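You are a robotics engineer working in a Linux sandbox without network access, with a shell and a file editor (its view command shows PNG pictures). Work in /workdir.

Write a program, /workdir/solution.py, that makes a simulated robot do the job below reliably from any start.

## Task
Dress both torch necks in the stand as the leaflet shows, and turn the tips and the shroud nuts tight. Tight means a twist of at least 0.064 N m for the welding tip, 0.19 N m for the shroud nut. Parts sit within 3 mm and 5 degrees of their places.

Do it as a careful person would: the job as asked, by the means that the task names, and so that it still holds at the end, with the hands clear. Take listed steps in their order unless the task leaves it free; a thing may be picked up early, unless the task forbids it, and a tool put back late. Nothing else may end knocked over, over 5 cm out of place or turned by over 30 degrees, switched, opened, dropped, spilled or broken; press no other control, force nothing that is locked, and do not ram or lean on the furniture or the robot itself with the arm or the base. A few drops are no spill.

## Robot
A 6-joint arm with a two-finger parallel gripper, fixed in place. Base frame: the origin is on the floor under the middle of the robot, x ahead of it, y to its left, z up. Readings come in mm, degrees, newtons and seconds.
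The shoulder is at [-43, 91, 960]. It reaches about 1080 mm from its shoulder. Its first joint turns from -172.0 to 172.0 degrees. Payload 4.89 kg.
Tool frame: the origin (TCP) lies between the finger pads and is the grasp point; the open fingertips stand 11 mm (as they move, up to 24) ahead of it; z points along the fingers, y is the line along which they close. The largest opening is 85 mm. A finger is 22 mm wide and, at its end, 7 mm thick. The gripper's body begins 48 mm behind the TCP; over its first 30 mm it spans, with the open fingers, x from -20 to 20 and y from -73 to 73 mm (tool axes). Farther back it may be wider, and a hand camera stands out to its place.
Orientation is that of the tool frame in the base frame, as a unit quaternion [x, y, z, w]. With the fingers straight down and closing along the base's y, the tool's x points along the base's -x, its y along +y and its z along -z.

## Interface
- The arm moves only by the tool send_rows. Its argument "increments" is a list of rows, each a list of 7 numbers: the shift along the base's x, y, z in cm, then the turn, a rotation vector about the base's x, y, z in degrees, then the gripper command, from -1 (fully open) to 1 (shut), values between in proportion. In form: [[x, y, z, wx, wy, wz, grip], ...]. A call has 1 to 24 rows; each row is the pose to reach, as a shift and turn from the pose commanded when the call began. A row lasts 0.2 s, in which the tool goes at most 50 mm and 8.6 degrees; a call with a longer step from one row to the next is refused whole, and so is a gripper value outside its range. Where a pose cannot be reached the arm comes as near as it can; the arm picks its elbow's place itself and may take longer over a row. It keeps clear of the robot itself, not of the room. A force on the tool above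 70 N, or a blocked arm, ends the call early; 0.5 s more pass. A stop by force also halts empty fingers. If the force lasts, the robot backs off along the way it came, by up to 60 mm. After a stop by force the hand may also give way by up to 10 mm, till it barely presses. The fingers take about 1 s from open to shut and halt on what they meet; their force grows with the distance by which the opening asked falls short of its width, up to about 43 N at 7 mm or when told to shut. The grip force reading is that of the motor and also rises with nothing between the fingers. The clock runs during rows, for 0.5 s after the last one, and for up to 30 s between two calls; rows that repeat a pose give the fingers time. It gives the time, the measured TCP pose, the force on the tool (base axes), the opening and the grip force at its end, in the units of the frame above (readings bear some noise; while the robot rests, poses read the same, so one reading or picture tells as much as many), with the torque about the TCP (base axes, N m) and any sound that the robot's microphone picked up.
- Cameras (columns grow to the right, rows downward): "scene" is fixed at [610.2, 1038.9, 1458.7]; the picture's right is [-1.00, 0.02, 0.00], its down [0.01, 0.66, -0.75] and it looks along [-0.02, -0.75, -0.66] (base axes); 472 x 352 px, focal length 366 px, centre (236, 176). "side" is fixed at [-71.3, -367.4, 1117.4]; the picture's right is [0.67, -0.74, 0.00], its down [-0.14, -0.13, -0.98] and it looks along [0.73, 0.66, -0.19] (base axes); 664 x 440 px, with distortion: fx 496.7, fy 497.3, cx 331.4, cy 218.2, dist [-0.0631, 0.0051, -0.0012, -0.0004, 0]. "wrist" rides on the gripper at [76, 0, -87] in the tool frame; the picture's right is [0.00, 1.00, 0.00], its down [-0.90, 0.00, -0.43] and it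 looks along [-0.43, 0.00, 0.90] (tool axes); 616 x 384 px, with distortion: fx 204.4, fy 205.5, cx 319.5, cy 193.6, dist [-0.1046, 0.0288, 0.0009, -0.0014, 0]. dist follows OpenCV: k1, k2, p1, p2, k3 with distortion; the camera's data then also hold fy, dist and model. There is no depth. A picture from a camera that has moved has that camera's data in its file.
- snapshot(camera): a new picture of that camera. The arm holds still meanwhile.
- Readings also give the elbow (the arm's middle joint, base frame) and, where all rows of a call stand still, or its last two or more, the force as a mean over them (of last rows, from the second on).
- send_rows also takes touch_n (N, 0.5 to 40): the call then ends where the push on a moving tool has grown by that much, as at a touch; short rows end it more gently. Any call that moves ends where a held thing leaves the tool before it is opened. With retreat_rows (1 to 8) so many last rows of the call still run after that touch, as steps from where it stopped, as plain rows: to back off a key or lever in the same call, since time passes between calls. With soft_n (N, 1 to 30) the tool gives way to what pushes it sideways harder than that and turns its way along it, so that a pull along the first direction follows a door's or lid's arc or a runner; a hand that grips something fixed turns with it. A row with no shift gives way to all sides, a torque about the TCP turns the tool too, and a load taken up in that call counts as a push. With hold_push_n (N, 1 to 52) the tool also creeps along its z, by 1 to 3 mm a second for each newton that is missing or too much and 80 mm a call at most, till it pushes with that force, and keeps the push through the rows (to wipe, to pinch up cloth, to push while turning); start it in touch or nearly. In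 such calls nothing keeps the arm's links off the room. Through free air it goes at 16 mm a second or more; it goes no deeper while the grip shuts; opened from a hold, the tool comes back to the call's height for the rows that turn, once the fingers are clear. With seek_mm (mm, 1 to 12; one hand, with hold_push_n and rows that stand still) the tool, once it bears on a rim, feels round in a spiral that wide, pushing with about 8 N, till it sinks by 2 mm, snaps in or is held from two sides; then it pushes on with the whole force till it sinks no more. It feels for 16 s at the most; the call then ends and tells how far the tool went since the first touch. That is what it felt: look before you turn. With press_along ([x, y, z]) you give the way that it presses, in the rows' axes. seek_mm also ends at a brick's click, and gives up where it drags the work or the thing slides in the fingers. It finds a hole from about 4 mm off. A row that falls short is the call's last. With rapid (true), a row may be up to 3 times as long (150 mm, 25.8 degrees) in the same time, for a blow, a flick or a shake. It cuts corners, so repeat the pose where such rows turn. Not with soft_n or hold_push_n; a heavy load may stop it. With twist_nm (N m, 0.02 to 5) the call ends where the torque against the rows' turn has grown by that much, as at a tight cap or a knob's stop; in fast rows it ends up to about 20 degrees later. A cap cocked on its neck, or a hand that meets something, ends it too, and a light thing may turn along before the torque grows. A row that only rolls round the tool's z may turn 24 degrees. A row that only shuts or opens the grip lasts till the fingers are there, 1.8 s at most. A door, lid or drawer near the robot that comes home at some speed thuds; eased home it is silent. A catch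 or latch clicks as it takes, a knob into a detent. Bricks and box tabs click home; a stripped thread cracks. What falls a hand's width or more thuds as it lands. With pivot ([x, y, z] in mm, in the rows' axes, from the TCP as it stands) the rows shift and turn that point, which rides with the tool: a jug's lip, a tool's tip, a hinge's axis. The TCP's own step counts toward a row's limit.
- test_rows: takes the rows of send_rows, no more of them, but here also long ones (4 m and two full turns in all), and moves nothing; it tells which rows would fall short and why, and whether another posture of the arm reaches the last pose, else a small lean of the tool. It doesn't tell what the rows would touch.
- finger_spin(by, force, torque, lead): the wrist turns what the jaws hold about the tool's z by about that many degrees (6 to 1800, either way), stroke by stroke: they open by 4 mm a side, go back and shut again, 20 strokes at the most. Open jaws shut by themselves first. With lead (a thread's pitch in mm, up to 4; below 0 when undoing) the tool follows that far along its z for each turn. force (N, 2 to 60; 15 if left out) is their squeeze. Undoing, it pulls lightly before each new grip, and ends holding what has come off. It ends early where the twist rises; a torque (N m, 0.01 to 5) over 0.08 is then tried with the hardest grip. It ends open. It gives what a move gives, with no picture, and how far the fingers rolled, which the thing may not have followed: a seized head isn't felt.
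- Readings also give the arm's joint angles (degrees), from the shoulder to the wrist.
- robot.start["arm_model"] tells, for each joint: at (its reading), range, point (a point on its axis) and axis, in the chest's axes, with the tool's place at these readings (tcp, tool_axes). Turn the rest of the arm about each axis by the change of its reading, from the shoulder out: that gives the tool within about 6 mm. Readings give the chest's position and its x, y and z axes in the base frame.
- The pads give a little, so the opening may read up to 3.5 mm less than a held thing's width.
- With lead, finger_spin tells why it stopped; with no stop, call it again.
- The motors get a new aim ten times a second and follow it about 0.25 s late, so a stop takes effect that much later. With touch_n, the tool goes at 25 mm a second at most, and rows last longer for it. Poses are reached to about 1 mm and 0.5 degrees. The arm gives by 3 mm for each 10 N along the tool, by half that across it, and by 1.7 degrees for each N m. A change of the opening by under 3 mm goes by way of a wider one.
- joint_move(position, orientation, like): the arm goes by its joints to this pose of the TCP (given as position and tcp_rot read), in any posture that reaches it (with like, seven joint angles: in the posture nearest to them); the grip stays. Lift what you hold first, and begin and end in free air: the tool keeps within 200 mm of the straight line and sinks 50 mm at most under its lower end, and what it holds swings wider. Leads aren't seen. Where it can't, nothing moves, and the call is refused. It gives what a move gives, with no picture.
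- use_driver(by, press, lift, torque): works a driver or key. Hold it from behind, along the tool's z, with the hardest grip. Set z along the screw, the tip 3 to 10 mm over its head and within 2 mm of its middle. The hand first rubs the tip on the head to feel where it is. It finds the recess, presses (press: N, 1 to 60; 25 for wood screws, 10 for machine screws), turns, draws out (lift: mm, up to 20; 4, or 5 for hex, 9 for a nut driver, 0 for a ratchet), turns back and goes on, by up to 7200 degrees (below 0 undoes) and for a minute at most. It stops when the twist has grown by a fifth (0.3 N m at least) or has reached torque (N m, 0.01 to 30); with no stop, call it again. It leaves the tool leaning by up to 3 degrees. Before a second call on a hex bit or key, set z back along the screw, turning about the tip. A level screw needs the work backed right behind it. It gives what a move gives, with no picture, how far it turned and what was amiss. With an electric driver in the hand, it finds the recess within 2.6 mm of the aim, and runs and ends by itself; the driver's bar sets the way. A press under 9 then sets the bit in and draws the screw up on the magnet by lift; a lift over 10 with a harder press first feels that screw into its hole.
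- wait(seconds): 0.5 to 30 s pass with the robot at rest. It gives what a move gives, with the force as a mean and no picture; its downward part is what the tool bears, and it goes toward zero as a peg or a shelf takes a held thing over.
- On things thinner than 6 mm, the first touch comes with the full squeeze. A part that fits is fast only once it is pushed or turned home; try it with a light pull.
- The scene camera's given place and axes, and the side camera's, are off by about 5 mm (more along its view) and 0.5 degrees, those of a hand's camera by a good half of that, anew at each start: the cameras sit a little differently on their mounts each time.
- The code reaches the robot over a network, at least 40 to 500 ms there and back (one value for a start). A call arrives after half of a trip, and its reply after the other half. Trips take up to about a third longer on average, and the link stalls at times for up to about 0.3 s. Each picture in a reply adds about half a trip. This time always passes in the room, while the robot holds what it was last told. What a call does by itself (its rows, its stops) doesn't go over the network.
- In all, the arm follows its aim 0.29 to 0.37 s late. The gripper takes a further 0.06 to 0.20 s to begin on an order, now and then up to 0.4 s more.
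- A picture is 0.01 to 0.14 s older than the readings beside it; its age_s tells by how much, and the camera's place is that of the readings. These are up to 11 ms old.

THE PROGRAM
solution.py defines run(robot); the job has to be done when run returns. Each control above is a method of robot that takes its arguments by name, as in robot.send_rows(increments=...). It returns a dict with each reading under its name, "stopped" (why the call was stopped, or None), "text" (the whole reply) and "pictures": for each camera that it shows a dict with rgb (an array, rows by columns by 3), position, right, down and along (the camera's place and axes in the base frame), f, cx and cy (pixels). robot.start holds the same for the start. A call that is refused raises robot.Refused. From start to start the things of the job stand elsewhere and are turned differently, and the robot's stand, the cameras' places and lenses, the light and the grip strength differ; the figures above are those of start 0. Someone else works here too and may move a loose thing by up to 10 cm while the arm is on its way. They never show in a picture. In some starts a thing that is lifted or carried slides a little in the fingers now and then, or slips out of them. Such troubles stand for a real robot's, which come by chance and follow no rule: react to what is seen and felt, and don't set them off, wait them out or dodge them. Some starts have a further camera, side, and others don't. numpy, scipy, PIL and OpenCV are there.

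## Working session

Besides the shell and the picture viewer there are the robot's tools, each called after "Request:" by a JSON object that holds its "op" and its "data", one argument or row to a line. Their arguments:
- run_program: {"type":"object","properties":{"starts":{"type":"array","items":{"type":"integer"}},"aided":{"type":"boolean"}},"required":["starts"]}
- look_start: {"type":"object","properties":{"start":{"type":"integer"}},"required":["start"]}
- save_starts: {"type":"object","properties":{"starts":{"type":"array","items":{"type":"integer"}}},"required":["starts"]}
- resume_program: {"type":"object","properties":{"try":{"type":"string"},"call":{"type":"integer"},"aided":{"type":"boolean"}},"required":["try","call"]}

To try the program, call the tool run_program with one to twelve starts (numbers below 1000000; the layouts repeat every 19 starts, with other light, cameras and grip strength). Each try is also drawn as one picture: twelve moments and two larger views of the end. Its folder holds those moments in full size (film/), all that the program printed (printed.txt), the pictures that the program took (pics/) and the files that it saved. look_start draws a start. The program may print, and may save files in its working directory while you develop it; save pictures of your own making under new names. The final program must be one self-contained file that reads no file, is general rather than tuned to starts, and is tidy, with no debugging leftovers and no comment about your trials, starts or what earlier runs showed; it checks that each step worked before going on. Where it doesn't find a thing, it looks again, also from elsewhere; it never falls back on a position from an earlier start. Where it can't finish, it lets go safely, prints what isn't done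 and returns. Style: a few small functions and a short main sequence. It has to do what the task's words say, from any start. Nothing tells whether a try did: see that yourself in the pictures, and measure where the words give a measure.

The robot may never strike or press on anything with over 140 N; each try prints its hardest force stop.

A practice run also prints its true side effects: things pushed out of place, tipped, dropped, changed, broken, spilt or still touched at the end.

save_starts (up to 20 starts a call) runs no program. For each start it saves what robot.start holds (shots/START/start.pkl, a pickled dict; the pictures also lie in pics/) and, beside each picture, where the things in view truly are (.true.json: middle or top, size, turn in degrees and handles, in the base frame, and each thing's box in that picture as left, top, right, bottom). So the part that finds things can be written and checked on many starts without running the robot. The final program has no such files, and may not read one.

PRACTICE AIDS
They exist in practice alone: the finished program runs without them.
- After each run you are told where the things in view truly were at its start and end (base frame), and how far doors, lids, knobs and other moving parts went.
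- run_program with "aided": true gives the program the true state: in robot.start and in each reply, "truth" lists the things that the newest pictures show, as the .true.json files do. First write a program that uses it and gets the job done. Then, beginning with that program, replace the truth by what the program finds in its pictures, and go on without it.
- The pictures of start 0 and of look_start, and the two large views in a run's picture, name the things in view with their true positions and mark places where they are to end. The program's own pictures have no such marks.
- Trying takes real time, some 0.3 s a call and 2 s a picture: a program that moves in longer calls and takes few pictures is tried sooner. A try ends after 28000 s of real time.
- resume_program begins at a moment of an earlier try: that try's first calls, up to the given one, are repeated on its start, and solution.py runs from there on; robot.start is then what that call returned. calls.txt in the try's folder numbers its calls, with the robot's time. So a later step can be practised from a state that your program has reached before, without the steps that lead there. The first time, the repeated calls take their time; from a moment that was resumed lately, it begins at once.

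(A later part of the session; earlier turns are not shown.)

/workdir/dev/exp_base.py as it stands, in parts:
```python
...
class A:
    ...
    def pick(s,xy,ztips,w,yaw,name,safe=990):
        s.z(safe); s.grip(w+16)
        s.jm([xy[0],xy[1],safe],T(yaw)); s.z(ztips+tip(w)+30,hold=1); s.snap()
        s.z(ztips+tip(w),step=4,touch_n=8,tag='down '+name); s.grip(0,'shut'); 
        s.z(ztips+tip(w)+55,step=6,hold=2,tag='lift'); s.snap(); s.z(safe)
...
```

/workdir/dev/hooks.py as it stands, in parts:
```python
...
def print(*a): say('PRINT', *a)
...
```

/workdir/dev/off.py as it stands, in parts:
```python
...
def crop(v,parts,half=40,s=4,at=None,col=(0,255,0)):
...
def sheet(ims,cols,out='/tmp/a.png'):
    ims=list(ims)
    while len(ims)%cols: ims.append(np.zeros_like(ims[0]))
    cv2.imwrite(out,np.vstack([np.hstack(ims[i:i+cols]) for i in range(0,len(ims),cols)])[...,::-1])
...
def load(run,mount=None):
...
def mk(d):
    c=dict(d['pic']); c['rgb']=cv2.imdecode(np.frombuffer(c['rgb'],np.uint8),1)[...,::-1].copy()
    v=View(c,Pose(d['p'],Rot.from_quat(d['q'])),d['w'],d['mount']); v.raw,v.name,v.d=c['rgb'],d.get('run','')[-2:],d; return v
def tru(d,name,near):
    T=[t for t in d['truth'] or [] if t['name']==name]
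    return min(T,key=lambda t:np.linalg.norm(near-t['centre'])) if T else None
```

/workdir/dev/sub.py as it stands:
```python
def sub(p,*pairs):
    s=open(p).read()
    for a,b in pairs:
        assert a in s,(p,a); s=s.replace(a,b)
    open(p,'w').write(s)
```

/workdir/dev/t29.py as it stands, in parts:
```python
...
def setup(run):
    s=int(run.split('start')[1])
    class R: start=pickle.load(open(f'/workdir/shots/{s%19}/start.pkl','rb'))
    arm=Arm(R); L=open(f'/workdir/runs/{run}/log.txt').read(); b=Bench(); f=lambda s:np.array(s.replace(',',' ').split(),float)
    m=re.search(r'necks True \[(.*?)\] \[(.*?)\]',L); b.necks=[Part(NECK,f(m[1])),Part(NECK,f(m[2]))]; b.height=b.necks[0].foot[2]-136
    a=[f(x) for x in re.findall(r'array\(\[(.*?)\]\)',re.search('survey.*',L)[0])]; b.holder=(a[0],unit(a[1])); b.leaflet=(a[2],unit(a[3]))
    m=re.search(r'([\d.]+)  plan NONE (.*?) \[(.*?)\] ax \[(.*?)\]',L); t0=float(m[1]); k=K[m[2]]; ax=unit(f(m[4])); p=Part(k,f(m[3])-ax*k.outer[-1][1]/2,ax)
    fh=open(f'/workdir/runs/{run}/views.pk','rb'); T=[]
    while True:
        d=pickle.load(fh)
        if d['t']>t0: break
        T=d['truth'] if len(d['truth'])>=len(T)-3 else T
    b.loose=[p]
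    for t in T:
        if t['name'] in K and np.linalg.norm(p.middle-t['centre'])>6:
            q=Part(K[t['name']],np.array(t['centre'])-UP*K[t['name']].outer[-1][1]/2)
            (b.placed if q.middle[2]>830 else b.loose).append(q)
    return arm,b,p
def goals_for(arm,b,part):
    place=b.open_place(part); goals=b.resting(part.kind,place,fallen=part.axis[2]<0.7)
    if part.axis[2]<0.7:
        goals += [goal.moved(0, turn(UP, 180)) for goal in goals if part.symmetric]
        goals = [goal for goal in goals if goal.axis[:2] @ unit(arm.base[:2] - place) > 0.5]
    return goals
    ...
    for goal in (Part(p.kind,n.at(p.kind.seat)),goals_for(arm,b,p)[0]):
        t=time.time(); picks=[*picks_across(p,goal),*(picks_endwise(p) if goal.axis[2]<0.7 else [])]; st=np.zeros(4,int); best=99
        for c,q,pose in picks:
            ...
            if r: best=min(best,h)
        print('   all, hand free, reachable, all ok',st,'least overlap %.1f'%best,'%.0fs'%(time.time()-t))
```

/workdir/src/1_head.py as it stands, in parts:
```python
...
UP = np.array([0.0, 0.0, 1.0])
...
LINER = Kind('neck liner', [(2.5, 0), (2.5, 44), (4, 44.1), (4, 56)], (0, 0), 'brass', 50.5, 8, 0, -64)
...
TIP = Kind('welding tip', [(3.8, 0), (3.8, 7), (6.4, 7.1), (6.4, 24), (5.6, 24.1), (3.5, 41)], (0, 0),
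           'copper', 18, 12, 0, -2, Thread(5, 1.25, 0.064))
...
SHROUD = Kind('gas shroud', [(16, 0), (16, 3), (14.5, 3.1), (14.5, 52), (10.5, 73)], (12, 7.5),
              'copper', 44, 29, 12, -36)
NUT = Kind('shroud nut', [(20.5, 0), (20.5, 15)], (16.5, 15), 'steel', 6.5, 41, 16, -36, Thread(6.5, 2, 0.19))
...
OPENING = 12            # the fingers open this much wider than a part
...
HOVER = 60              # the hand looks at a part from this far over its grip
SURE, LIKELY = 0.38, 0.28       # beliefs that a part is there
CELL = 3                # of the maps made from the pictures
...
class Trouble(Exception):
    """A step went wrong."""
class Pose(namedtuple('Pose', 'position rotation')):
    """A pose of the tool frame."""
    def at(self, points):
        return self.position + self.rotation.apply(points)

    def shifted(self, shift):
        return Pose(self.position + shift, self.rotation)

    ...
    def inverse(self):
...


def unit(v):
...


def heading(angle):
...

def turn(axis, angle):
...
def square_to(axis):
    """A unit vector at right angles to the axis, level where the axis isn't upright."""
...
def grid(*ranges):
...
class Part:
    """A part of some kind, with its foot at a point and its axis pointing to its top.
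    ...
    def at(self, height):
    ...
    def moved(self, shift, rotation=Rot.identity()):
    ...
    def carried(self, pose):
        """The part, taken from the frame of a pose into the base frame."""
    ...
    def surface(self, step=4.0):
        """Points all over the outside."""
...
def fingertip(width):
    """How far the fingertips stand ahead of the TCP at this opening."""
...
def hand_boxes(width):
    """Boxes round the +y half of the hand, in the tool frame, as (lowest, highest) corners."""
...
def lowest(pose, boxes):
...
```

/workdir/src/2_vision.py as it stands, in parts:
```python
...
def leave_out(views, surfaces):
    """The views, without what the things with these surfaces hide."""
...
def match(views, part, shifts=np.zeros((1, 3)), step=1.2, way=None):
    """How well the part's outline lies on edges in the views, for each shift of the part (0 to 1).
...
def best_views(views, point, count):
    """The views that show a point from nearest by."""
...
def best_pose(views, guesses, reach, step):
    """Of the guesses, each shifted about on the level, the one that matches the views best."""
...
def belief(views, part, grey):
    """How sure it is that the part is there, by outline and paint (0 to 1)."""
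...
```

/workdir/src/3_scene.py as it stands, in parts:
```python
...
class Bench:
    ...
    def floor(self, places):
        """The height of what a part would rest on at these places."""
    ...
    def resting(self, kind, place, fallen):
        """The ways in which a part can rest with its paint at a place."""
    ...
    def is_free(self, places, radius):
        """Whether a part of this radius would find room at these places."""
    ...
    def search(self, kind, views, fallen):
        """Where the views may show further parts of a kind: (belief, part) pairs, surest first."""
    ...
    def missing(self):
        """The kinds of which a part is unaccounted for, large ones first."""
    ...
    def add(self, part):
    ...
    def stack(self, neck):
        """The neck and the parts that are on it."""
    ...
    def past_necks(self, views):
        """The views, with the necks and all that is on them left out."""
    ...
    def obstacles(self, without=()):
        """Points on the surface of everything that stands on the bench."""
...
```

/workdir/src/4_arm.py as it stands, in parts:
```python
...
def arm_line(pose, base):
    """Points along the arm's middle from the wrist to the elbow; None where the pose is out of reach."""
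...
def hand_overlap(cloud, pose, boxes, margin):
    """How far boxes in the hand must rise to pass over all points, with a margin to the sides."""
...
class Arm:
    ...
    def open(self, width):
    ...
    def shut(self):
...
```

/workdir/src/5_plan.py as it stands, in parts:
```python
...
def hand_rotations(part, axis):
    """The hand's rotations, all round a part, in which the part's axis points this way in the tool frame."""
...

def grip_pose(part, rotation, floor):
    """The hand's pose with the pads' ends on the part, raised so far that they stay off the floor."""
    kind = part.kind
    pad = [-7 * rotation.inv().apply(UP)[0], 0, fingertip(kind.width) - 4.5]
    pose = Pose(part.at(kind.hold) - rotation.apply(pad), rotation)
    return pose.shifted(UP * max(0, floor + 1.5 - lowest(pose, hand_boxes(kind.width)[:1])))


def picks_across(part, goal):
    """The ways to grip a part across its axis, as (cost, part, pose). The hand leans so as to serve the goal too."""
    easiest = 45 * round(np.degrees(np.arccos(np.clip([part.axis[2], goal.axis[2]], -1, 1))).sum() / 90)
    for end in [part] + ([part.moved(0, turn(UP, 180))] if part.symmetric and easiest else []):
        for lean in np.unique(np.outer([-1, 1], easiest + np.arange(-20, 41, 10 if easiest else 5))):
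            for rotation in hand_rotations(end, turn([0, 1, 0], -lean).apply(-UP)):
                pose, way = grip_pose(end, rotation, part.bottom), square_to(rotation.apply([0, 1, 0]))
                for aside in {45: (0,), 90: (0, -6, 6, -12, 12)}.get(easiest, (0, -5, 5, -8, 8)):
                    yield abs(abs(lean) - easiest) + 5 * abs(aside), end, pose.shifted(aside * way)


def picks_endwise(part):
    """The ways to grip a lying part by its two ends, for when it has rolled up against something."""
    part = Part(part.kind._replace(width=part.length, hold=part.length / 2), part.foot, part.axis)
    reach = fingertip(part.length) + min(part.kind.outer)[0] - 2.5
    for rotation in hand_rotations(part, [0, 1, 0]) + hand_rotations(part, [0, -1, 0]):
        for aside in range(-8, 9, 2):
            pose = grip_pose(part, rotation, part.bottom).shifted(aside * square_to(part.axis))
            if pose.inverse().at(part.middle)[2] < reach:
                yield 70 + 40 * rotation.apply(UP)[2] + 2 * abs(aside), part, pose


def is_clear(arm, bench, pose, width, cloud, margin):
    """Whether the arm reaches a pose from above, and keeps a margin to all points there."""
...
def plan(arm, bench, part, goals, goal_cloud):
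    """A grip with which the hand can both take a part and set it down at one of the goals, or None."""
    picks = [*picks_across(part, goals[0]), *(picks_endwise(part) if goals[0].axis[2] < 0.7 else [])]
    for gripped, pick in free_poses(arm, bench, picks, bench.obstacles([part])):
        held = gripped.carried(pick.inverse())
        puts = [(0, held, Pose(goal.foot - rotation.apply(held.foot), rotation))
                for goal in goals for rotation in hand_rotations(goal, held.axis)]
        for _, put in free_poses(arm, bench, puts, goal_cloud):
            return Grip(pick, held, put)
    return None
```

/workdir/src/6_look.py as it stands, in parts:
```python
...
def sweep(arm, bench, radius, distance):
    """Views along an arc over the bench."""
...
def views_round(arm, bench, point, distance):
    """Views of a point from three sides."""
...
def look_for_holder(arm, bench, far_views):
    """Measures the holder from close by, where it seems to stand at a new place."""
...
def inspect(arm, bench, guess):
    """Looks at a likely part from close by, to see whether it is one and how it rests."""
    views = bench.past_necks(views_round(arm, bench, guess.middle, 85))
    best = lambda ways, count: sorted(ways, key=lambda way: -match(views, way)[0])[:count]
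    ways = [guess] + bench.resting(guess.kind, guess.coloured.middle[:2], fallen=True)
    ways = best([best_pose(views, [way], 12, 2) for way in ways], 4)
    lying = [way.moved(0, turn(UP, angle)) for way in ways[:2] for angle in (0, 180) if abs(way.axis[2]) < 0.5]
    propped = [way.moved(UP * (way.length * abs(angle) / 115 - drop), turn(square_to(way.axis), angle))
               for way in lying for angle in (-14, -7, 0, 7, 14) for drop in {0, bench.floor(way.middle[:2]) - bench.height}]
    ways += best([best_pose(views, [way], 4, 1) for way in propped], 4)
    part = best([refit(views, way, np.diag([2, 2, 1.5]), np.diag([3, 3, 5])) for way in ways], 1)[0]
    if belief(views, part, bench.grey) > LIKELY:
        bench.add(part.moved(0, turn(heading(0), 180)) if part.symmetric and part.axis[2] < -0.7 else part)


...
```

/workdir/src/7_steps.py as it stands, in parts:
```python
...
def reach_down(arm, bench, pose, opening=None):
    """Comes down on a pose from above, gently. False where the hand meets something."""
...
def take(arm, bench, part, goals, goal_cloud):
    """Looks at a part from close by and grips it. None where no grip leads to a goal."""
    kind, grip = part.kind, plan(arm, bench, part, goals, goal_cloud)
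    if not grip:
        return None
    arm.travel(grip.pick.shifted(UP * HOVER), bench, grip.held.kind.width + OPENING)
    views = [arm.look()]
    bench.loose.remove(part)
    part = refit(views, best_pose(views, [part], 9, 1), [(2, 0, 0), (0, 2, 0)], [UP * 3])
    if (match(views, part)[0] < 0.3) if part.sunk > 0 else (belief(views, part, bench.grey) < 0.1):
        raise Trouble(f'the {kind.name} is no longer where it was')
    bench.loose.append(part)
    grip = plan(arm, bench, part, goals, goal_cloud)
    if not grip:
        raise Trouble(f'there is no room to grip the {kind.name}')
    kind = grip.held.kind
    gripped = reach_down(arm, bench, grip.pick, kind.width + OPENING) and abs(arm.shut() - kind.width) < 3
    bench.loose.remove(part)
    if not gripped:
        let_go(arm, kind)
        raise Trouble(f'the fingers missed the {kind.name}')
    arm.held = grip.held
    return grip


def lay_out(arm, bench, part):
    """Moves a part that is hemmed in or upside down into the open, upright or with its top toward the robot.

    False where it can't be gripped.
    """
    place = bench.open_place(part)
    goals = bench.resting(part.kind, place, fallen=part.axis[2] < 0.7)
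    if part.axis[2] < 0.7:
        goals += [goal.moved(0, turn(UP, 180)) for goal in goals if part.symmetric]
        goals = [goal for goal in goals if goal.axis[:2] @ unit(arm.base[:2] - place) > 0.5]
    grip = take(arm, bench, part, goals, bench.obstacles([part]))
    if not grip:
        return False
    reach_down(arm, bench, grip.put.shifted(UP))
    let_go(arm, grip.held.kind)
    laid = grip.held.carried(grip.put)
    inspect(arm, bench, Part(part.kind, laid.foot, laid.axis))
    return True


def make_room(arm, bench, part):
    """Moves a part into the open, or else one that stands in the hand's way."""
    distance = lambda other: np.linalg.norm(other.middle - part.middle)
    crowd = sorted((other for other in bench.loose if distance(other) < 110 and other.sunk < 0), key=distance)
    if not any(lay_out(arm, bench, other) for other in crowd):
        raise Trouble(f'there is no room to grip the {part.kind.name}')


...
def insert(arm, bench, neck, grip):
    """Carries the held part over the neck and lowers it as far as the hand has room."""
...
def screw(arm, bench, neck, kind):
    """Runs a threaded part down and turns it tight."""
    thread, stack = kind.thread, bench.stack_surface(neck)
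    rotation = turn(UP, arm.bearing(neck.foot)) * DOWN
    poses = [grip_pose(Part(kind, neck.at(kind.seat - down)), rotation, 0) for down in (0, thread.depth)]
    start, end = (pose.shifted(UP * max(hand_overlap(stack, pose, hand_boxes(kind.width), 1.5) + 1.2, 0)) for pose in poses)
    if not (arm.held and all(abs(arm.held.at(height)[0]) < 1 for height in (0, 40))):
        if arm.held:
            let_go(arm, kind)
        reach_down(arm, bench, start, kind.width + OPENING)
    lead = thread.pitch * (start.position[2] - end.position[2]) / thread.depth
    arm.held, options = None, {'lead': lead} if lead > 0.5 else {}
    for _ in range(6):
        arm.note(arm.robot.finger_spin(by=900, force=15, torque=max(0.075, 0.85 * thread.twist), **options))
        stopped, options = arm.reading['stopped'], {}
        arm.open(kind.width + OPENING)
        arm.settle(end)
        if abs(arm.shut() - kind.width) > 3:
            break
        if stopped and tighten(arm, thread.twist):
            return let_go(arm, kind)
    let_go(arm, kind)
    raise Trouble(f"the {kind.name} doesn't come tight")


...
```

```bash
cd /workdir && python3 - <<'E'
import sys; sys.path.insert(0,'dev')
from sub import sub
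sub('src/5_plan.py',
("""                pose, way = grip_pose(end, rotation, part.bottom), square_to(rotation.apply([0, 1, 0]))
                for aside in {45: (0,), 90: (0, -6, 6, -12, 12)}.get(easiest, (0, -5, 5, -8, 8)):
                    yield abs(abs(lean) - easiest) + 5 * abs(aside), end, pose.shifted(aside * way)
""","""                pose, closing = grip_pose(end, rotation, part.bottom), rotation.apply([0, 1, 0])
                for shift in shifts:
                    cost = abs(abs(lean) - easiest) + np.abs(shift) @ [5, 8]
                    yield cost, end, pose.shifted(shift @ [square_to(closing), closing])
"""),
("""    for end in [part] + (""","""    shifts = grid({45: [0], 90: [0, -6, 6, -12, 12]}.get(easiest, [0, -5, 5, -8, 8]), [0, -4, 4])
    for end in [part] + ("""),
("""        held = gripped.carried(pick.inverse())
""","""        held = gripped.carried(pick.inverse())
        held = held.moved([0, -held.at(held.kind.hold)[1], 0])
"""))
sub('src/7_steps.py',
("""    goals = bench.resting(part.kind, place, fallen=part.axis[2] < 0.7)
    if part.axis[2] < 0.7:
        goals += [goal.moved(0, turn(UP, 180)) for goal in goals if part.symmetric]
        goals = [goal for goal in goals if goal.axis[:2] @ unit(arm.base[:2] - place) > 0.5]
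    grip = take(arm, bench, part, goals, bench.obstacles([part]))
""","""    goals = bench.resting(part.kind, place, fallen=part.axis[2] < 0.7)
    if part.axis[2] < 0.7:
        goals += [goal.moved(0, turn(UP, 180)) for goal in goals if part.symmetric]
        goals = [goal for goal in goals if goal.axis[:2] @ unit(arm.base[:2] - place) > 0.5]
    grip = take(arm, bench, part, goals, bench.obstacles([part]))
"""))
sub('dev/t29.py',
(r"""m=re.search(r'([\d.]+)  plan NONE (.*?) \[(.*?)\] ax \[(.*?)\]',L)""",r"""m=list(re.finditer(r'([\d.]+)  plan NONE (.*?) \[(.*?)\] ax \[(.*?)\]',L[:L.index('no room')]))[-1]"""),
("        print('   all, hand","        g=plan(arm,b,p,[goal] if goal.middle[2]>800 else goals_for(arm,b,p),b.obstacles(b.stack(n)+[p])); print('   PLAN',g and (g.held.axis.round(2),g.held.kind.width),end='')\n        print('   all, hand"))
E
OMP_NUM_THREADS=1 python3 dev/t29.py 027_start88 027_start89 027_start93 024_start41 024_start56 024_start57 024_start58
```

```text
027_start88 base [ 59.9   0.  960.1] welding tip [785.9 235.7 746.1] [('neck liner', [720.0, 240.0, 840.0]), ('insulator ring', [720.0, 240.0, 847.0]), ('gas diffuser', [720.0, 240.0, 864.0])]
   PLAN None   all, hand free, reachable, all ok [126   8 102   4] least overlap -3.1 1s
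   PLAN None   all, hand free, reachable, all ok [1068    8  861    6] least overlap -5.2 11s
027_start89 base [ 59.9   0.2 960. ] neck liner [682.9 107.9 742.8] []
   PLAN None   all, hand free, reachable, all ok [126   0 126   0] least overlap 3.7 1s
   PLAN (array([1., 0., 0.]), 8)   all, hand free, reachable, all ok [860  18 826  18] least overlap -28.8 6s
027_start93 base [ 60.    0.1 960. ] welding tip [ 703.  -437.8  752.8] [('welding tip', [695.0, -446.0, 753.0]), ('neck liner', [750.0, -410.0, 840.0]), ('insulator ring', [750.0, -410.0, 847.0]), ('gas diffuser', [750.0, -410.0, 864.0])]
   PLAN None   all, hand free, reachable, all ok [126   0 126   0] least overlap 4.6 1s
   PLAN None   all, hand free, reachable, all ok [630   0 630   0] least overlap 3.4 5s
024_start41 base [ 60.    0.1 959.8] welding tip [906.7 -21.4 761.2] []
   PLAN (array([-0.,  0., -1.]), 12)   all, hand free, reachable, all ok [6120    2 4382    1] least overlap -2.7 29s
   PLAN (array([-0.,  0., -1.]), 12)   all, hand free, reachable, all ok [6120    2 4382    1] least overlap -2.7 33s
024_start56 base [ 60.1   0.  960.1] neck liner [742.9 102.2 743.7] [('gas shroud', [662.0, 83.0, 776.0]), ('spatter guard', [810.0, 87.0, 747.0])]
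   PLAN None   all, hand free, reachable, all ok [126   0 126   0] least overlap 12.9 1s
   PLAN (array([-1., -0., -0.]), 8)   all, hand free, reachable, all ok [880  29 804  29] least overlap -29.3 8s
024_start57 base [ 60.   -0.1 960. ] gas diffuser [861.2 367.9 763.2] [('neck liner', [820.0, 360.0, 840.0]), ('insulator ring', [820.0, 360.0, 847.0]), ('gas diffuser', [820.0, 360.0, 864.0])]
   PLAN None   all, hand free, reachable, all ok [6120  220 3376    0] least overlap 14.9 43s
   PLAN None   all, hand free, reachable, all ok [6120  220 3376    0] least overlap 14.9 48s
024_start58 base [ 60.1   0.  959.9] gas diffuser [777.  321.3 750.2] [('gas shroud', [781.0, 280.0, 776.0]), ('neck liner', [720.0, 310.0, 840.0]), ('insulator ring', [720.0, 310.0, 847.0]), ('gas diffuser', [720.0, 309.0, 864.0])]
   PLAN None   all, hand free, reachable, all ok [6120    0 4948    0] least overlap 5.6 74s
   PLAN None   all, hand free, reachable, all ok [6120    0 4948    0] least overlap 5.6 75s
```

```bash
cd /workdir && awk '$1>1030 && $1<1260' runs/027_start93/log.txt | cut -c1-170 | uniq -f1 | head -22; cat > dev/t33.py <<'E'
exec(open('/workdir/dev/t29.py').read().split("if __name__")[0])
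arm,b,p=setup(sys.argv[1]); n=b.necks[1]; cloud=b.obstacles([p])
for goals in ([Part(p.kind,n.at(p.kind.seat))],goals_for(arm,b,p)):
    gc=b.obstacles(b.stack(n)+[p]); print('goals',len(goals),goals[0].middle)
    picks = [*picks_across(p, goals[0]), *(picks_endwise(p) if goals[0].axis[2] < 0.7 else [])]
    for c,q,pose in picks:
        boxes=hand_boxes(q.kind.width+OPENING)
        if hand_overlap(cloud,pose,boxes,1)<=0 and all(arm_line(pose.shifted(UP*x),arm.base) is not None for x in (0,70)):
            held=q.carried(pose.inverse()); puts=[Pose(g.foot-r.apply(held.foot),r) for g in goals for r in hand_rotations(g,held.axis)]
            print(round(c),held.axis,'low %.1f'%(lowest(pose,boxes)-b.height),is_clear(arm,b,pose,q.kind.width,cloud,1),len(puts),sum(is_clear(arm,b,u,q.kind.width,gc,1) for u in puts))
E
OMP_NUM_THREADS=1 python3 dev/t33.py 027_start88
```

```text
1050.4   belief 0.00 welding tip [ 610.9 -250.3  748.6] ax [-0.75  0.66 -0.09] TRUE d=[-84.1 195.7  -4.4] tilt 60
1075.0   belief 0.03 welding tip [ 622.8 -260.5  744.8] ax [-0.59 -0.81 -0.02] TRUE d=[-72.2 185.5  -8.2] tilt 60
1125.0 search welding tip True [(0.24, [699.0, -442.0, 761.0], 1.0), (0.24, [700.0, -442.0, 761.0], 1.0), (0.12, [654.0, -289.0, 761.0], 1.0), (0.09, [609.0, -276.0, 746.
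1187.0   belief 0.28 welding tip [ 695.  -445.7  752.8] ax [0.65 0.68 0.35] TRUE d=[-0.   0.3 -0.2] tilt 60
1187.0 add True welding tip [ 695.  -445.7  752.8] ax [0.65 0.68 0.35] TRUE d=[-0.   0.3 -0.2] tilt 60
1187.0  plan NONE welding tip [ 695.  -445.7  752.8] ax [0.65 0.68 0.35]
1187.0  plan axis [-0.94 -0.   -0.34] w 12 roll 97 -119
1208.2   belief 0.26 welding tip [ 703.  -437.8  752.8] ax [0.67 0.66 0.35] TRUE d=[ 8.   8.2 -0.2] tilt 60
1208.2  plan NONE welding tip [ 703.  -437.8  752.8] ax [0.67 0.66 0.35]
1208.2 PRINT Trying again: there is no room to grip the welding tip.
1217.1   on neck False
1233.8  plan NONE welding tip [ 703.  -437.8  752.8] ax [0.67 0.66 0.35]
1233.8 PRINT Trying again: there is no room to grip the welding tip.
1246.2   on neck False
goals 1 [720.2  239.97 894.63]
52 [-0.91  0.   -0.42] low -2.0 False 24 12
42 [-0.82 -0.   -0.57] low -2.0 False 24 13
42 [ 0.82  0.   -0.57] low -2.0 False 24 10
52 [ 0.91  0.   -0.42] low -2.0 False 24 9
goals 12 [520.21 250.09 746.53]
102 [-0.98  0.   -0.17] low -2.0 False 36 8
82 [-0.94 -0.   -0.34] low -2.0 False 36 8
112 [-0.94 -0.   -0.34] low -2.0 False 36 8
82 [ 0.94  0.   -0.34] low -2.0 False 36 12
112 [ 0.94  0.   -0.34] low -2.0 False 36 12
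102 [ 0.98  0.   -0.17] low -2.0 False 36 12
```

```bash
cd /workdir && python3 - <<'E'
import sys; sys.path.insert(0,'dev')
from sub import sub
sub('src/1_head.py',("SURE, LIKELY = 0.38, 0.28       # beliefs that a part is there","SURE, LIKELY, FAINT = 0.38, 0.28, 0.13      # beliefs that a part is there"))
sub('src/5_plan.py',
('''def grip_pose(part, rotation, floor):
    """The hand's pose with the pads' ends on the part, raised so far that they stay off the floor."""
    kind = part.kind
    pad = [-7 * rotation.inv().apply(UP)[0], 0, fingertip(kind.width) - 4.5]
    pose = Pose(part.at(kind.hold) - rotation.apply(pad), rotation)
    return pose.shifted(UP * max(0, floor + 1.5 - lowest(pose, hand_boxes(kind.width)[:1])))
''','''def grip_pose(part, rotation):
    """The hand's pose with the pads' ends on the part."""
    pad = [-7 * rotation.inv().apply(UP)[0], 0, fingertip(part.kind.width) - 4.5]
    return Pose(part.at(part.kind.hold) - rotation.apply(pad), rotation)


def off_floor(pose, width, floor):
    """The pose, raised so far that the fingertips stay off the floor as they close to this width."""
    tips = [hand_boxes(width)[0], hand_boxes(width + OPENING)[0]]
    return pose.shifted(UP * max(0, floor + 1.5 - lowest(pose, tips)))
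'''),
("def picks_across(part, goal):","def picks_across(part, goal, floor):"),
("pose, closing = grip_pose(end, rotation, part.bottom), rotation.apply([0, 1, 0])","pose, closing = grip_pose(end, rotation), rotation.apply([0, 1, 0])"),
("yield cost, end, pose.shifted(shift @ [square_to(closing), closing])","yield cost, end, off_floor(pose.shifted(shift @ [square_to(closing), closing]), part.kind.width, floor)"),
("def picks_endwise(part):","def picks_endwise(part, floor):"),
("pose = grip_pose(part, rotation, part.bottom).shifted(aside * square_to(part.axis))","pose = off_floor(grip_pose(part, rotation), part.length, floor).shifted(aside * square_to(part.axis))"),
("    picks = [*picks_across(part, goals[0]), *(picks_endwise(part) if goals[0].axis[2] < 0.7 else [])]","""    floor = max(part.bottom, bench.height)
    picks = [*picks_across(part, goals[0], floor), *(picks_endwise(part, floor) if goals[0].axis[2] < 0.7 else [])]"""))
sub('src/7_steps.py',
("neck.at(kind.seat - down)), rotation, 0)","neck.at(kind.seat - down)), rotation)"),
("best_pose(views, [part], 9, 1), [(2","best_pose(views, [part], 9 if part.axis[2] > 0.999 else 2, 1), [(2"),
("bench.grey) < 0.1):","bench.grey) < 0.05):"),
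("""    bench.loose.append(part)
    grip = plan(arm, bench, part, goals, goal_cloud)
    if not grip:
        raise Trouble(f'there is no room to grip the {kind.name}')
    kind = grip.held.kind
    gripped = reach_down(arm, bench, grip.pick, kind.width + OPENING) and abs(arm.shut() - kind.width) < 3
""","""    grip = plan(arm, bench, part, goals, goal_cloud)
    if not grip:
        raise Trouble(f'there is no room to grip the {kind.name}')
    bench.loose.append(part)
    kind = grip.held.kind
    gripped = reach_down(arm, bench, grip.pick, kind.width + OPENING) and abs(arm.shut() - kind.width) < 3
"""),
("""    inspect(arm, bench, Part(part.kind, laid.foot, laid.axis))
""","""    sure, laid = inspect(arm, bench, Part(part.kind, laid.foot, laid.axis))
    if sure > FAINT:
        bench.add(laid)
"""),
("""for other in crowd):
""","""for other in crowd):
        bench.loose.remove(part)
"""))
s=open('src/6_look.py').read(); i=s.index("    if belief(views, part, bench.grey) > LIKELY:")
s=s[:i]+'''    return belief(views, part, bench.grey), part.moved(0, turn(heading(0), 180)) if part.symmetric and part.axis[2] < -0.7 else part


def forget_moved(arm, bench, views):
    """Forgets the parts that the views no longer show where they were."""
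    for part in list(bench.loose):
        near = [view for view in best_views(views, part.middle, 3) if unit(view.eye - part.middle)[2] > 0.75]
        if near and match(near, part, grid([-2, 0, 2], [-2, 0, 2], [0])).max() < 0.18 and part.sunk < 0:
            bench.loose.remove(part)
    if LINER in bench.missing() or TIP in bench.missing():
        look_for_holder(arm, bench, views)


def wider_looks(arm, bench, place):
    """Sets of views: round a place, all over the bench, and then where a shroud or nut stood that may hide a part."""
    yield views_round(arm, bench, place, 220)
    yield sweep(arm, bench, 820, 300)
    yield sweep(arm, bench, 560, 260)
    for part in [part for part in bench.loose if part.kind in (SHROUD, NUT) and np.linalg.norm(part.middle - place) < 100]:
        if part in bench.loose and lay_out(arm, bench, part):
            yield views_round(arm, bench, part.foot, 220)


def look_again(arm, bench, place):
    """Sees which parts have moved and looks for all that are missing, first round a place."""
    place, tried, faint = np.r_[place[:2], bench.height], [], []
    for views in wider_looks(arm, bench, place):
        forget_moved(arm, bench, bench.past_necks(views))
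        leave_out(views, [part.surface() for part in bench.loose if part.kind is SHROUD])
        for kind in bench.missing():
            guesses = [pair for pair in bench.search(kind, views, fallen=True) if pair[0] > 0.1]
            guesses.sort(key=lambda pair: np.linalg.norm(pair[1].middle - place) / 1500 - pair[0])
            limit = len(tried) + 4
            for _, guess in guesses:
                fresh = all(other.kind is not kind or np.linalg.norm(guess.middle - other.middle) > 15 for other in tried)
                if fresh and len(tried) < limit and kind in bench.missing() and bench.is_free(guess.middle[:2], 4):
                    tried.append(guess)
                    sure, part = inspect(arm, bench, guess)
                    if sure > LIKELY:
                        bench.add(part)
                    elif sure > FAINT:
                        faint.append(part)
        if not bench.missing():
            return
    for part in faint:
        bench.add(part)
'''
s=s.replace('"""Looks at a likely part from close by, to see whether it is one and how it rests."""','"""Looks at a likely part from close by. Gives the belief that it is one, and the part as it rests."""')
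open('src/6_look.py','w').write(s)
sub('dev/t29.py',("picks=[*picks_across(p,goal),*(picks_endwise(p) if","fl=max(p.bottom,b.height); picks=[*picks_across(p,goal,fl),*(picks_endwise(p,fl) if"))
E
OMP_NUM_THREADS=1 python3 dev/t29.py 027_start88 027_start89 024_start56
for s in 85 86 90 94; do echo == $s; grep -B3 -E "tip (doesn't|slipped)|missed the (weld|neck|insul)" runs/027_start$s/log.txt | grep -v '^--' | cut -c1-135; done
```

```text
027_start88 base [ 59.9   0.  960.1] welding tip [785.9 235.7 746.1] [('neck liner', [720.0, 240.0, 840.0]), ('insulator ring', [720.0, 240.0, 847.0]), ('gas diffuser', [720.0, 240.0, 864.0])]
   PLAN (array([-0.82, -0.  , -0.57]), 12)   all, hand free, reachable, all ok [126  10 102   6] least overlap -6.6 3s
   PLAN (array([-0.94, -0.  , -0.34]), 12)   all, hand free, reachable, all ok [1032   12  840    8] least overlap -8.6 14s
027_start89 base [ 59.9   0.2 960. ] neck liner [682.9 107.9 742.8] []
   PLAN None   all, hand free, reachable, all ok [126   0 126   0] least overlap 0.2 1s
   PLAN (array([1., 0., 0.]), 8)   all, hand free, reachable, all ok [786  24 753  24] least overlap -32.3 9s
024_start56 base [ 60.1   0.  960.1] neck liner [742.9 102.2 743.7] [('gas shroud', [662.0, 83.0, 776.0]), ('spatter guard', [810.0, 87.0, 747.0])]
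   PLAN None   all, hand free, reachable, all ok [126   0 126   0] least overlap 12.1 2s
   PLAN (array([-1., -0., -0.]), 8)   all, hand free, reachable, all ok [880  35 804  35] least overlap -30.7 10s
== 85
 907.4   belief 0.27 welding tip [568.5  19.1 747.3] ax [-0.52 -0.86  0.04] TRUE d=[-1.5 -1.9  1.3] tilt 90
 907.4  plan axis [-0.71 -0.   -0.71] w 12 roll -87 -75
 943.6   held [0. 0. 0.] TRUE d=[1.1 2.9 1.6] tilt 3
1015.0 PRINT Trying again: the welding tip doesn't go onto the neck.
1100.8   belief 0.32 welding tip [567.3  19.3 747.2] ax [-0.53 -0.85  0.03] TRUE d=[-1.7 -1.7  1.2] tilt 90
1100.8  plan axis [ 0.71 -0.   -0.71] w 12 roll 95 105
1137.6   held [0. 0. 0.] TRUE d=[-2.6  1.7  2.7] tilt 3
1209.8 PRINT Trying again: the welding tip doesn't go onto the neck.
1295.0   belief 0.33 welding tip [567.8  20.6 747.3] ax [-0.49 -0.87  0.03] TRUE d=[-2.2 -2.4  1.3] tilt 90
1295.0  plan axis [ 0.71 -0.   -0.71] w 12 roll 99 105
1331.5   held [0. 0. 0.] TRUE d=[-2.8  1.1  3.6] tilt 3
1337.3 PRINT Trying again: the welding tip slipped.
== 86
1138.1   belief 0.31 welding tip [913.1 114.8 795.1] ax [-0.46  0.89 -0.  ] TRUE d=[1.1 2.8 1.1] tilt 90
1138.1  plan axis [-0.71  0.   -0.71] w 12 roll 113 109
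1167.6   held [0. 0. 0.] TRUE d=[ 2.3 -1.2  1.7] tilt 1
1233.6 PRINT Trying again: the welding tip doesn't go onto the neck.
1364.9  plan axis [-0.71 -0.   -0.71] w 12 roll -93 126
1387.4   belief 0.24 welding tip [610.3 229.2 747.5] ax [-0.17 -0.98  0.03] TRUE d=[ 3.3 -1.8  1.5] tilt 90
1387.4  plan axis [-0.71 -0.   -0.71] w 12 roll -92 -90
1405.6 PRINT Trying again: the fingers missed the welding tip.
1505.8   belief 0.34 welding tip [604.7 231.  747.2] ax [-0.27 -0.96  0.01] TRUE d=[-0.3 -1.   1.2] tilt 90
1505.8  plan axis [-0.71 -0.   -0.71] w 12 roll -99 -90
1540.2   held [0. 0. 0.] TRUE d=[0.3 3.1 0.8] tilt 1
1557.9 PRINT Trying again: the welding tip slipped.
== 90
 302.2  plan axis [-0.98 -0.    0.17] w 8 roll 67 148
 317.0   belief 0.50 neck liner [832.4 358.6 744. ] ax [0.23 0.97 0.03] TRUE d=[-0.6 -0.4  1. ] tilt 88
 317.0  plan axis [-0.98  0.    0.17] w 8 roll 64 132
 331.6 PRINT Trying again: the fingers missed the neck liner.
 525.4  plan axis [ 0.71 -0.   -0.71] w 8 roll 79 132
 542.4   belief 0.56 neck liner [618.  309.3 743.8] ax [-0.18 -0.98  0.03] TRUE d=[ 1.  -1.7  0.8] tilt 88
 542.4  plan axis [ 0.71  0.   -0.71] w 8 roll 79 90
 559.6 PRINT Trying again: the fingers missed the neck liner.
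 948.0    REPLY take the forearm leant on something, up to 62 N|hardest press of base, trunk or arm so far: 61 N
 949.8    REPLY take the forearm leant on something, up to 31 N|hardest press of base, trunk or arm so far: 61 N
 952.1    REPLY take the forearm leant on something, up to 18 N|hardest press of base, trunk or arm so far: 61 N
 954.5 PRINT Trying again: the fingers missed the insulator ring.
1801.6    REPLY insert/enter hardest press of base, trunk or arm so far: 61 N
1802.6    REPLY insert/enter hardest press of base, trunk or arm so far: 61 N|stopped: the held thing left the tool; the commanded pose
1804.2    REPLY insert/enter hardest press of base, trunk or arm so far: 61 N
1805.8 PRINT Trying again: the welding tip slipped.
== 94
 987.9  plan axis [ 1. -0. -0.] w 12 roll 79 67
1004.2   belief 0.18 welding tip [673.6 116.8 747.1] ax [-0.23 -0.97 -0.01] TRUE d=[-7.4  2.8  1.1] tilt 90
1004.2  plan axis [0.98 0.   0.17] w 12 roll 73 62
1024.1 PRINT Trying again: the fingers missed the welding tip.
1230.3   lowered [707.8 209.2 904.7] F [0.3  0.47 5.03]
1230.3    REPLY screw heard: thud
1248.8    spin fingers rolled: 0.0|strokes: 0|stopped: the jaws are shut, and hold no [720.4, 190.9, 912.0]
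1261.1 PRINT Trying again: the welding tip doesn't come tight.
```

```bash
cd /workdir && awk '$1>860 && $1<950' runs/027_start90/log.txt | cut -c1-170; grep -E "necks True|survey:" runs/027_start90/log.txt | cut -c1-200; awk '$1>935 && $1<953' runs/027_start90/moves.txt | cut -c1-200; grep -l "leant\|hardest press" runs/02*/log.txt
cat > dev/t34.py <<'E'
exec(open('/workdir/dev/off.py').read())
def some(run,t0,t1):
    fh=open(f'/workdir/runs/{run}/views.pk','rb'); D=[]
    while True:
        try: d=pickle.load(fh)
        except EOFError: break
        if t0<=d['t']<=t1: D.append(d)
    return [mk(d) for d in D]
if __name__=='__main__':
    vs=some('027_start85',840,908)[-4:]; p=Part(TIP,UP); ax=unit([-0.52,-0.86,0]); T=tru(vs[0].d,'welding tip',np.array([568,19,747.])); print(T)
    p=Part(TIP,np.array(T['centre'])-20.5*ax,ax)
    sheet([crop(v,[],half=32,s=6,at=p.middle) for v in vs]+[crop(v,[p],half=32,s=6) for v in vs],4)
E
OMP_NUM_THREADS=1 python3 dev/t34.py
```

```text
 861.9   entered [0. 0.] F [-0.12  0.14 -0.01]
 867.1   lowered [760.  358.7 897.8] F [-0.1  0.  -0.6]
 880.9   on neck True
 880.9 ## insulator ring real 1105
 880.9  plan axis [ 0.  0. -1.] w 22 roll 158 141
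 889.1   belief 0.59 insulator ring [688.7 396.5 747.1] ax [0. 0. 1.] TRUE d=[-0.3 -0.5  0.1] tilt 0
 889.1  plan axis [ 0.  0. -1.] w 22 roll 158 156
 909.1   held [0. 0. 0.] TRUE d=[-0.2 -0.6  0.4] tilt 0
 912.8   entered [0. 0.] F [-0.01 -0.08  0.11]
 916.7   lowered [770.5 460.2 867.3] F [-1.3 -0.9  0.7]
 921.9   on neck True
 921.9 ## insulator ring real 1144
 921.9  plan axis [-0.57 -0.   -0.82] w 22 roll -13 134
 938.4   belief 0.65 insulator ring [891.6 599.9 747.1] ax [0. 0. 1.] TRUE d=[-0.4 -0.1  0.1] tilt 0
 938.4  plan axis [-0.57 -0.   -0.82] w 22 roll -13 -16
 943.8    REPLY take the forearm leant on something, up to 30 N
 947.0    REPLY take the forearm leant on something, up to 39 N|hardest press of base, trunk or arm so far: 38 N
 948.0    REPLY take the forearm leant on something, up to 62 N|hardest press of base, trunk or arm so far: 61 N
 949.8    REPLY take the forearm leant on something, up to 31 N|hardest press of base, trunk or arm so far: 61 N
 103.0 necks True [770.18 459.67 876.13] [770.17 339.81 876.13] 119.86 mount [ 0.69  2.51 -2.58 -0.04 -0.31  0.13]
 128.2 survey: missing [] holder (array([831.18, 143.74, 740.13]), array([-0.02, -1.  ,  0.  ])) leaflet (array([908.18, 321.74, 740.13]), array([ 0.03, -1.  ,  0.  ]))
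936.0 take/travel send_rows 11 {} [] [882.8, 596.7, 859.6] F [-0.19, 0.05, 0.07] M [0.01, -0.01, -0.04] w 34.5 j6 12.6 
937.2 take/travel send_rows 2 {} [] [883.8, 595.9, 827.9] F [0.8, 0.7, 0.6] M [0.0, 0.01, 0.02] w 34.5 j6 12.6 
938.4 take/look wait 0 {'seconds': 0.5} [] [883.7, 596.0, 827.8] F [0.08, -0.25, -0.1] M [0.0, 0.0, 0.03] w 34.5 j6 12.6 
943.8 take joint_move 0 {} [884.1 597.9 827.4] [884.1, 597.9, 827.0] F [-0.5, 0.7, -0.2] M [0.0, -0.02, -0.01] w 34.5 j6 12.6 
947.0 take send_rows 12 {'touch_n': 6} [] [884.8, 597.8, 778.6] F [0.0, 0.3, 0.0] M [0.02, -0.01, 0.0] w 34.5 j6 12.7 the forearm leant on something, up to 30 N
948.0 take joint_move 0 {} [884.1 597.9 767.4] [885.4, 597.9, 779.2] F [-0.4, -0.7, 0.7] M [0.0, 0.01, 0.03] w 34.5 j6 12.7 the forearm leant on something, up to 39 N|hardest press of base, trunk or a
949.8 take send_rows 2 {} [] [885.1, 596.7, 778.3] F [-0.93, -0.5, 6.99] M [0.02, -0.03, -0.01] w 19.0 j6 12.6 the forearm leant on something, up to 62 N|hardest press of base, trunk or arm so far: 61
952.1 take send_rows 2 {} [] [885.6, 597.9, 779.4] F [-0.2, -0.12, 1.47] M [0.01, 0.0, -0.01] w 34.3 j6 12.6 the forearm leant on something, up to 31 N|hardest press of base, trunk or arm so far: 61 N
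runs/027_start90/log.txt
{'name': 'welding tip', 'centre': [570.0, 21.0, 746.0], 'size': [14.0, 12.0, 41.0], 'yaw': -30.0, 'tilt': 90, 'foot_top_z': [737.0, 755.0]}
```

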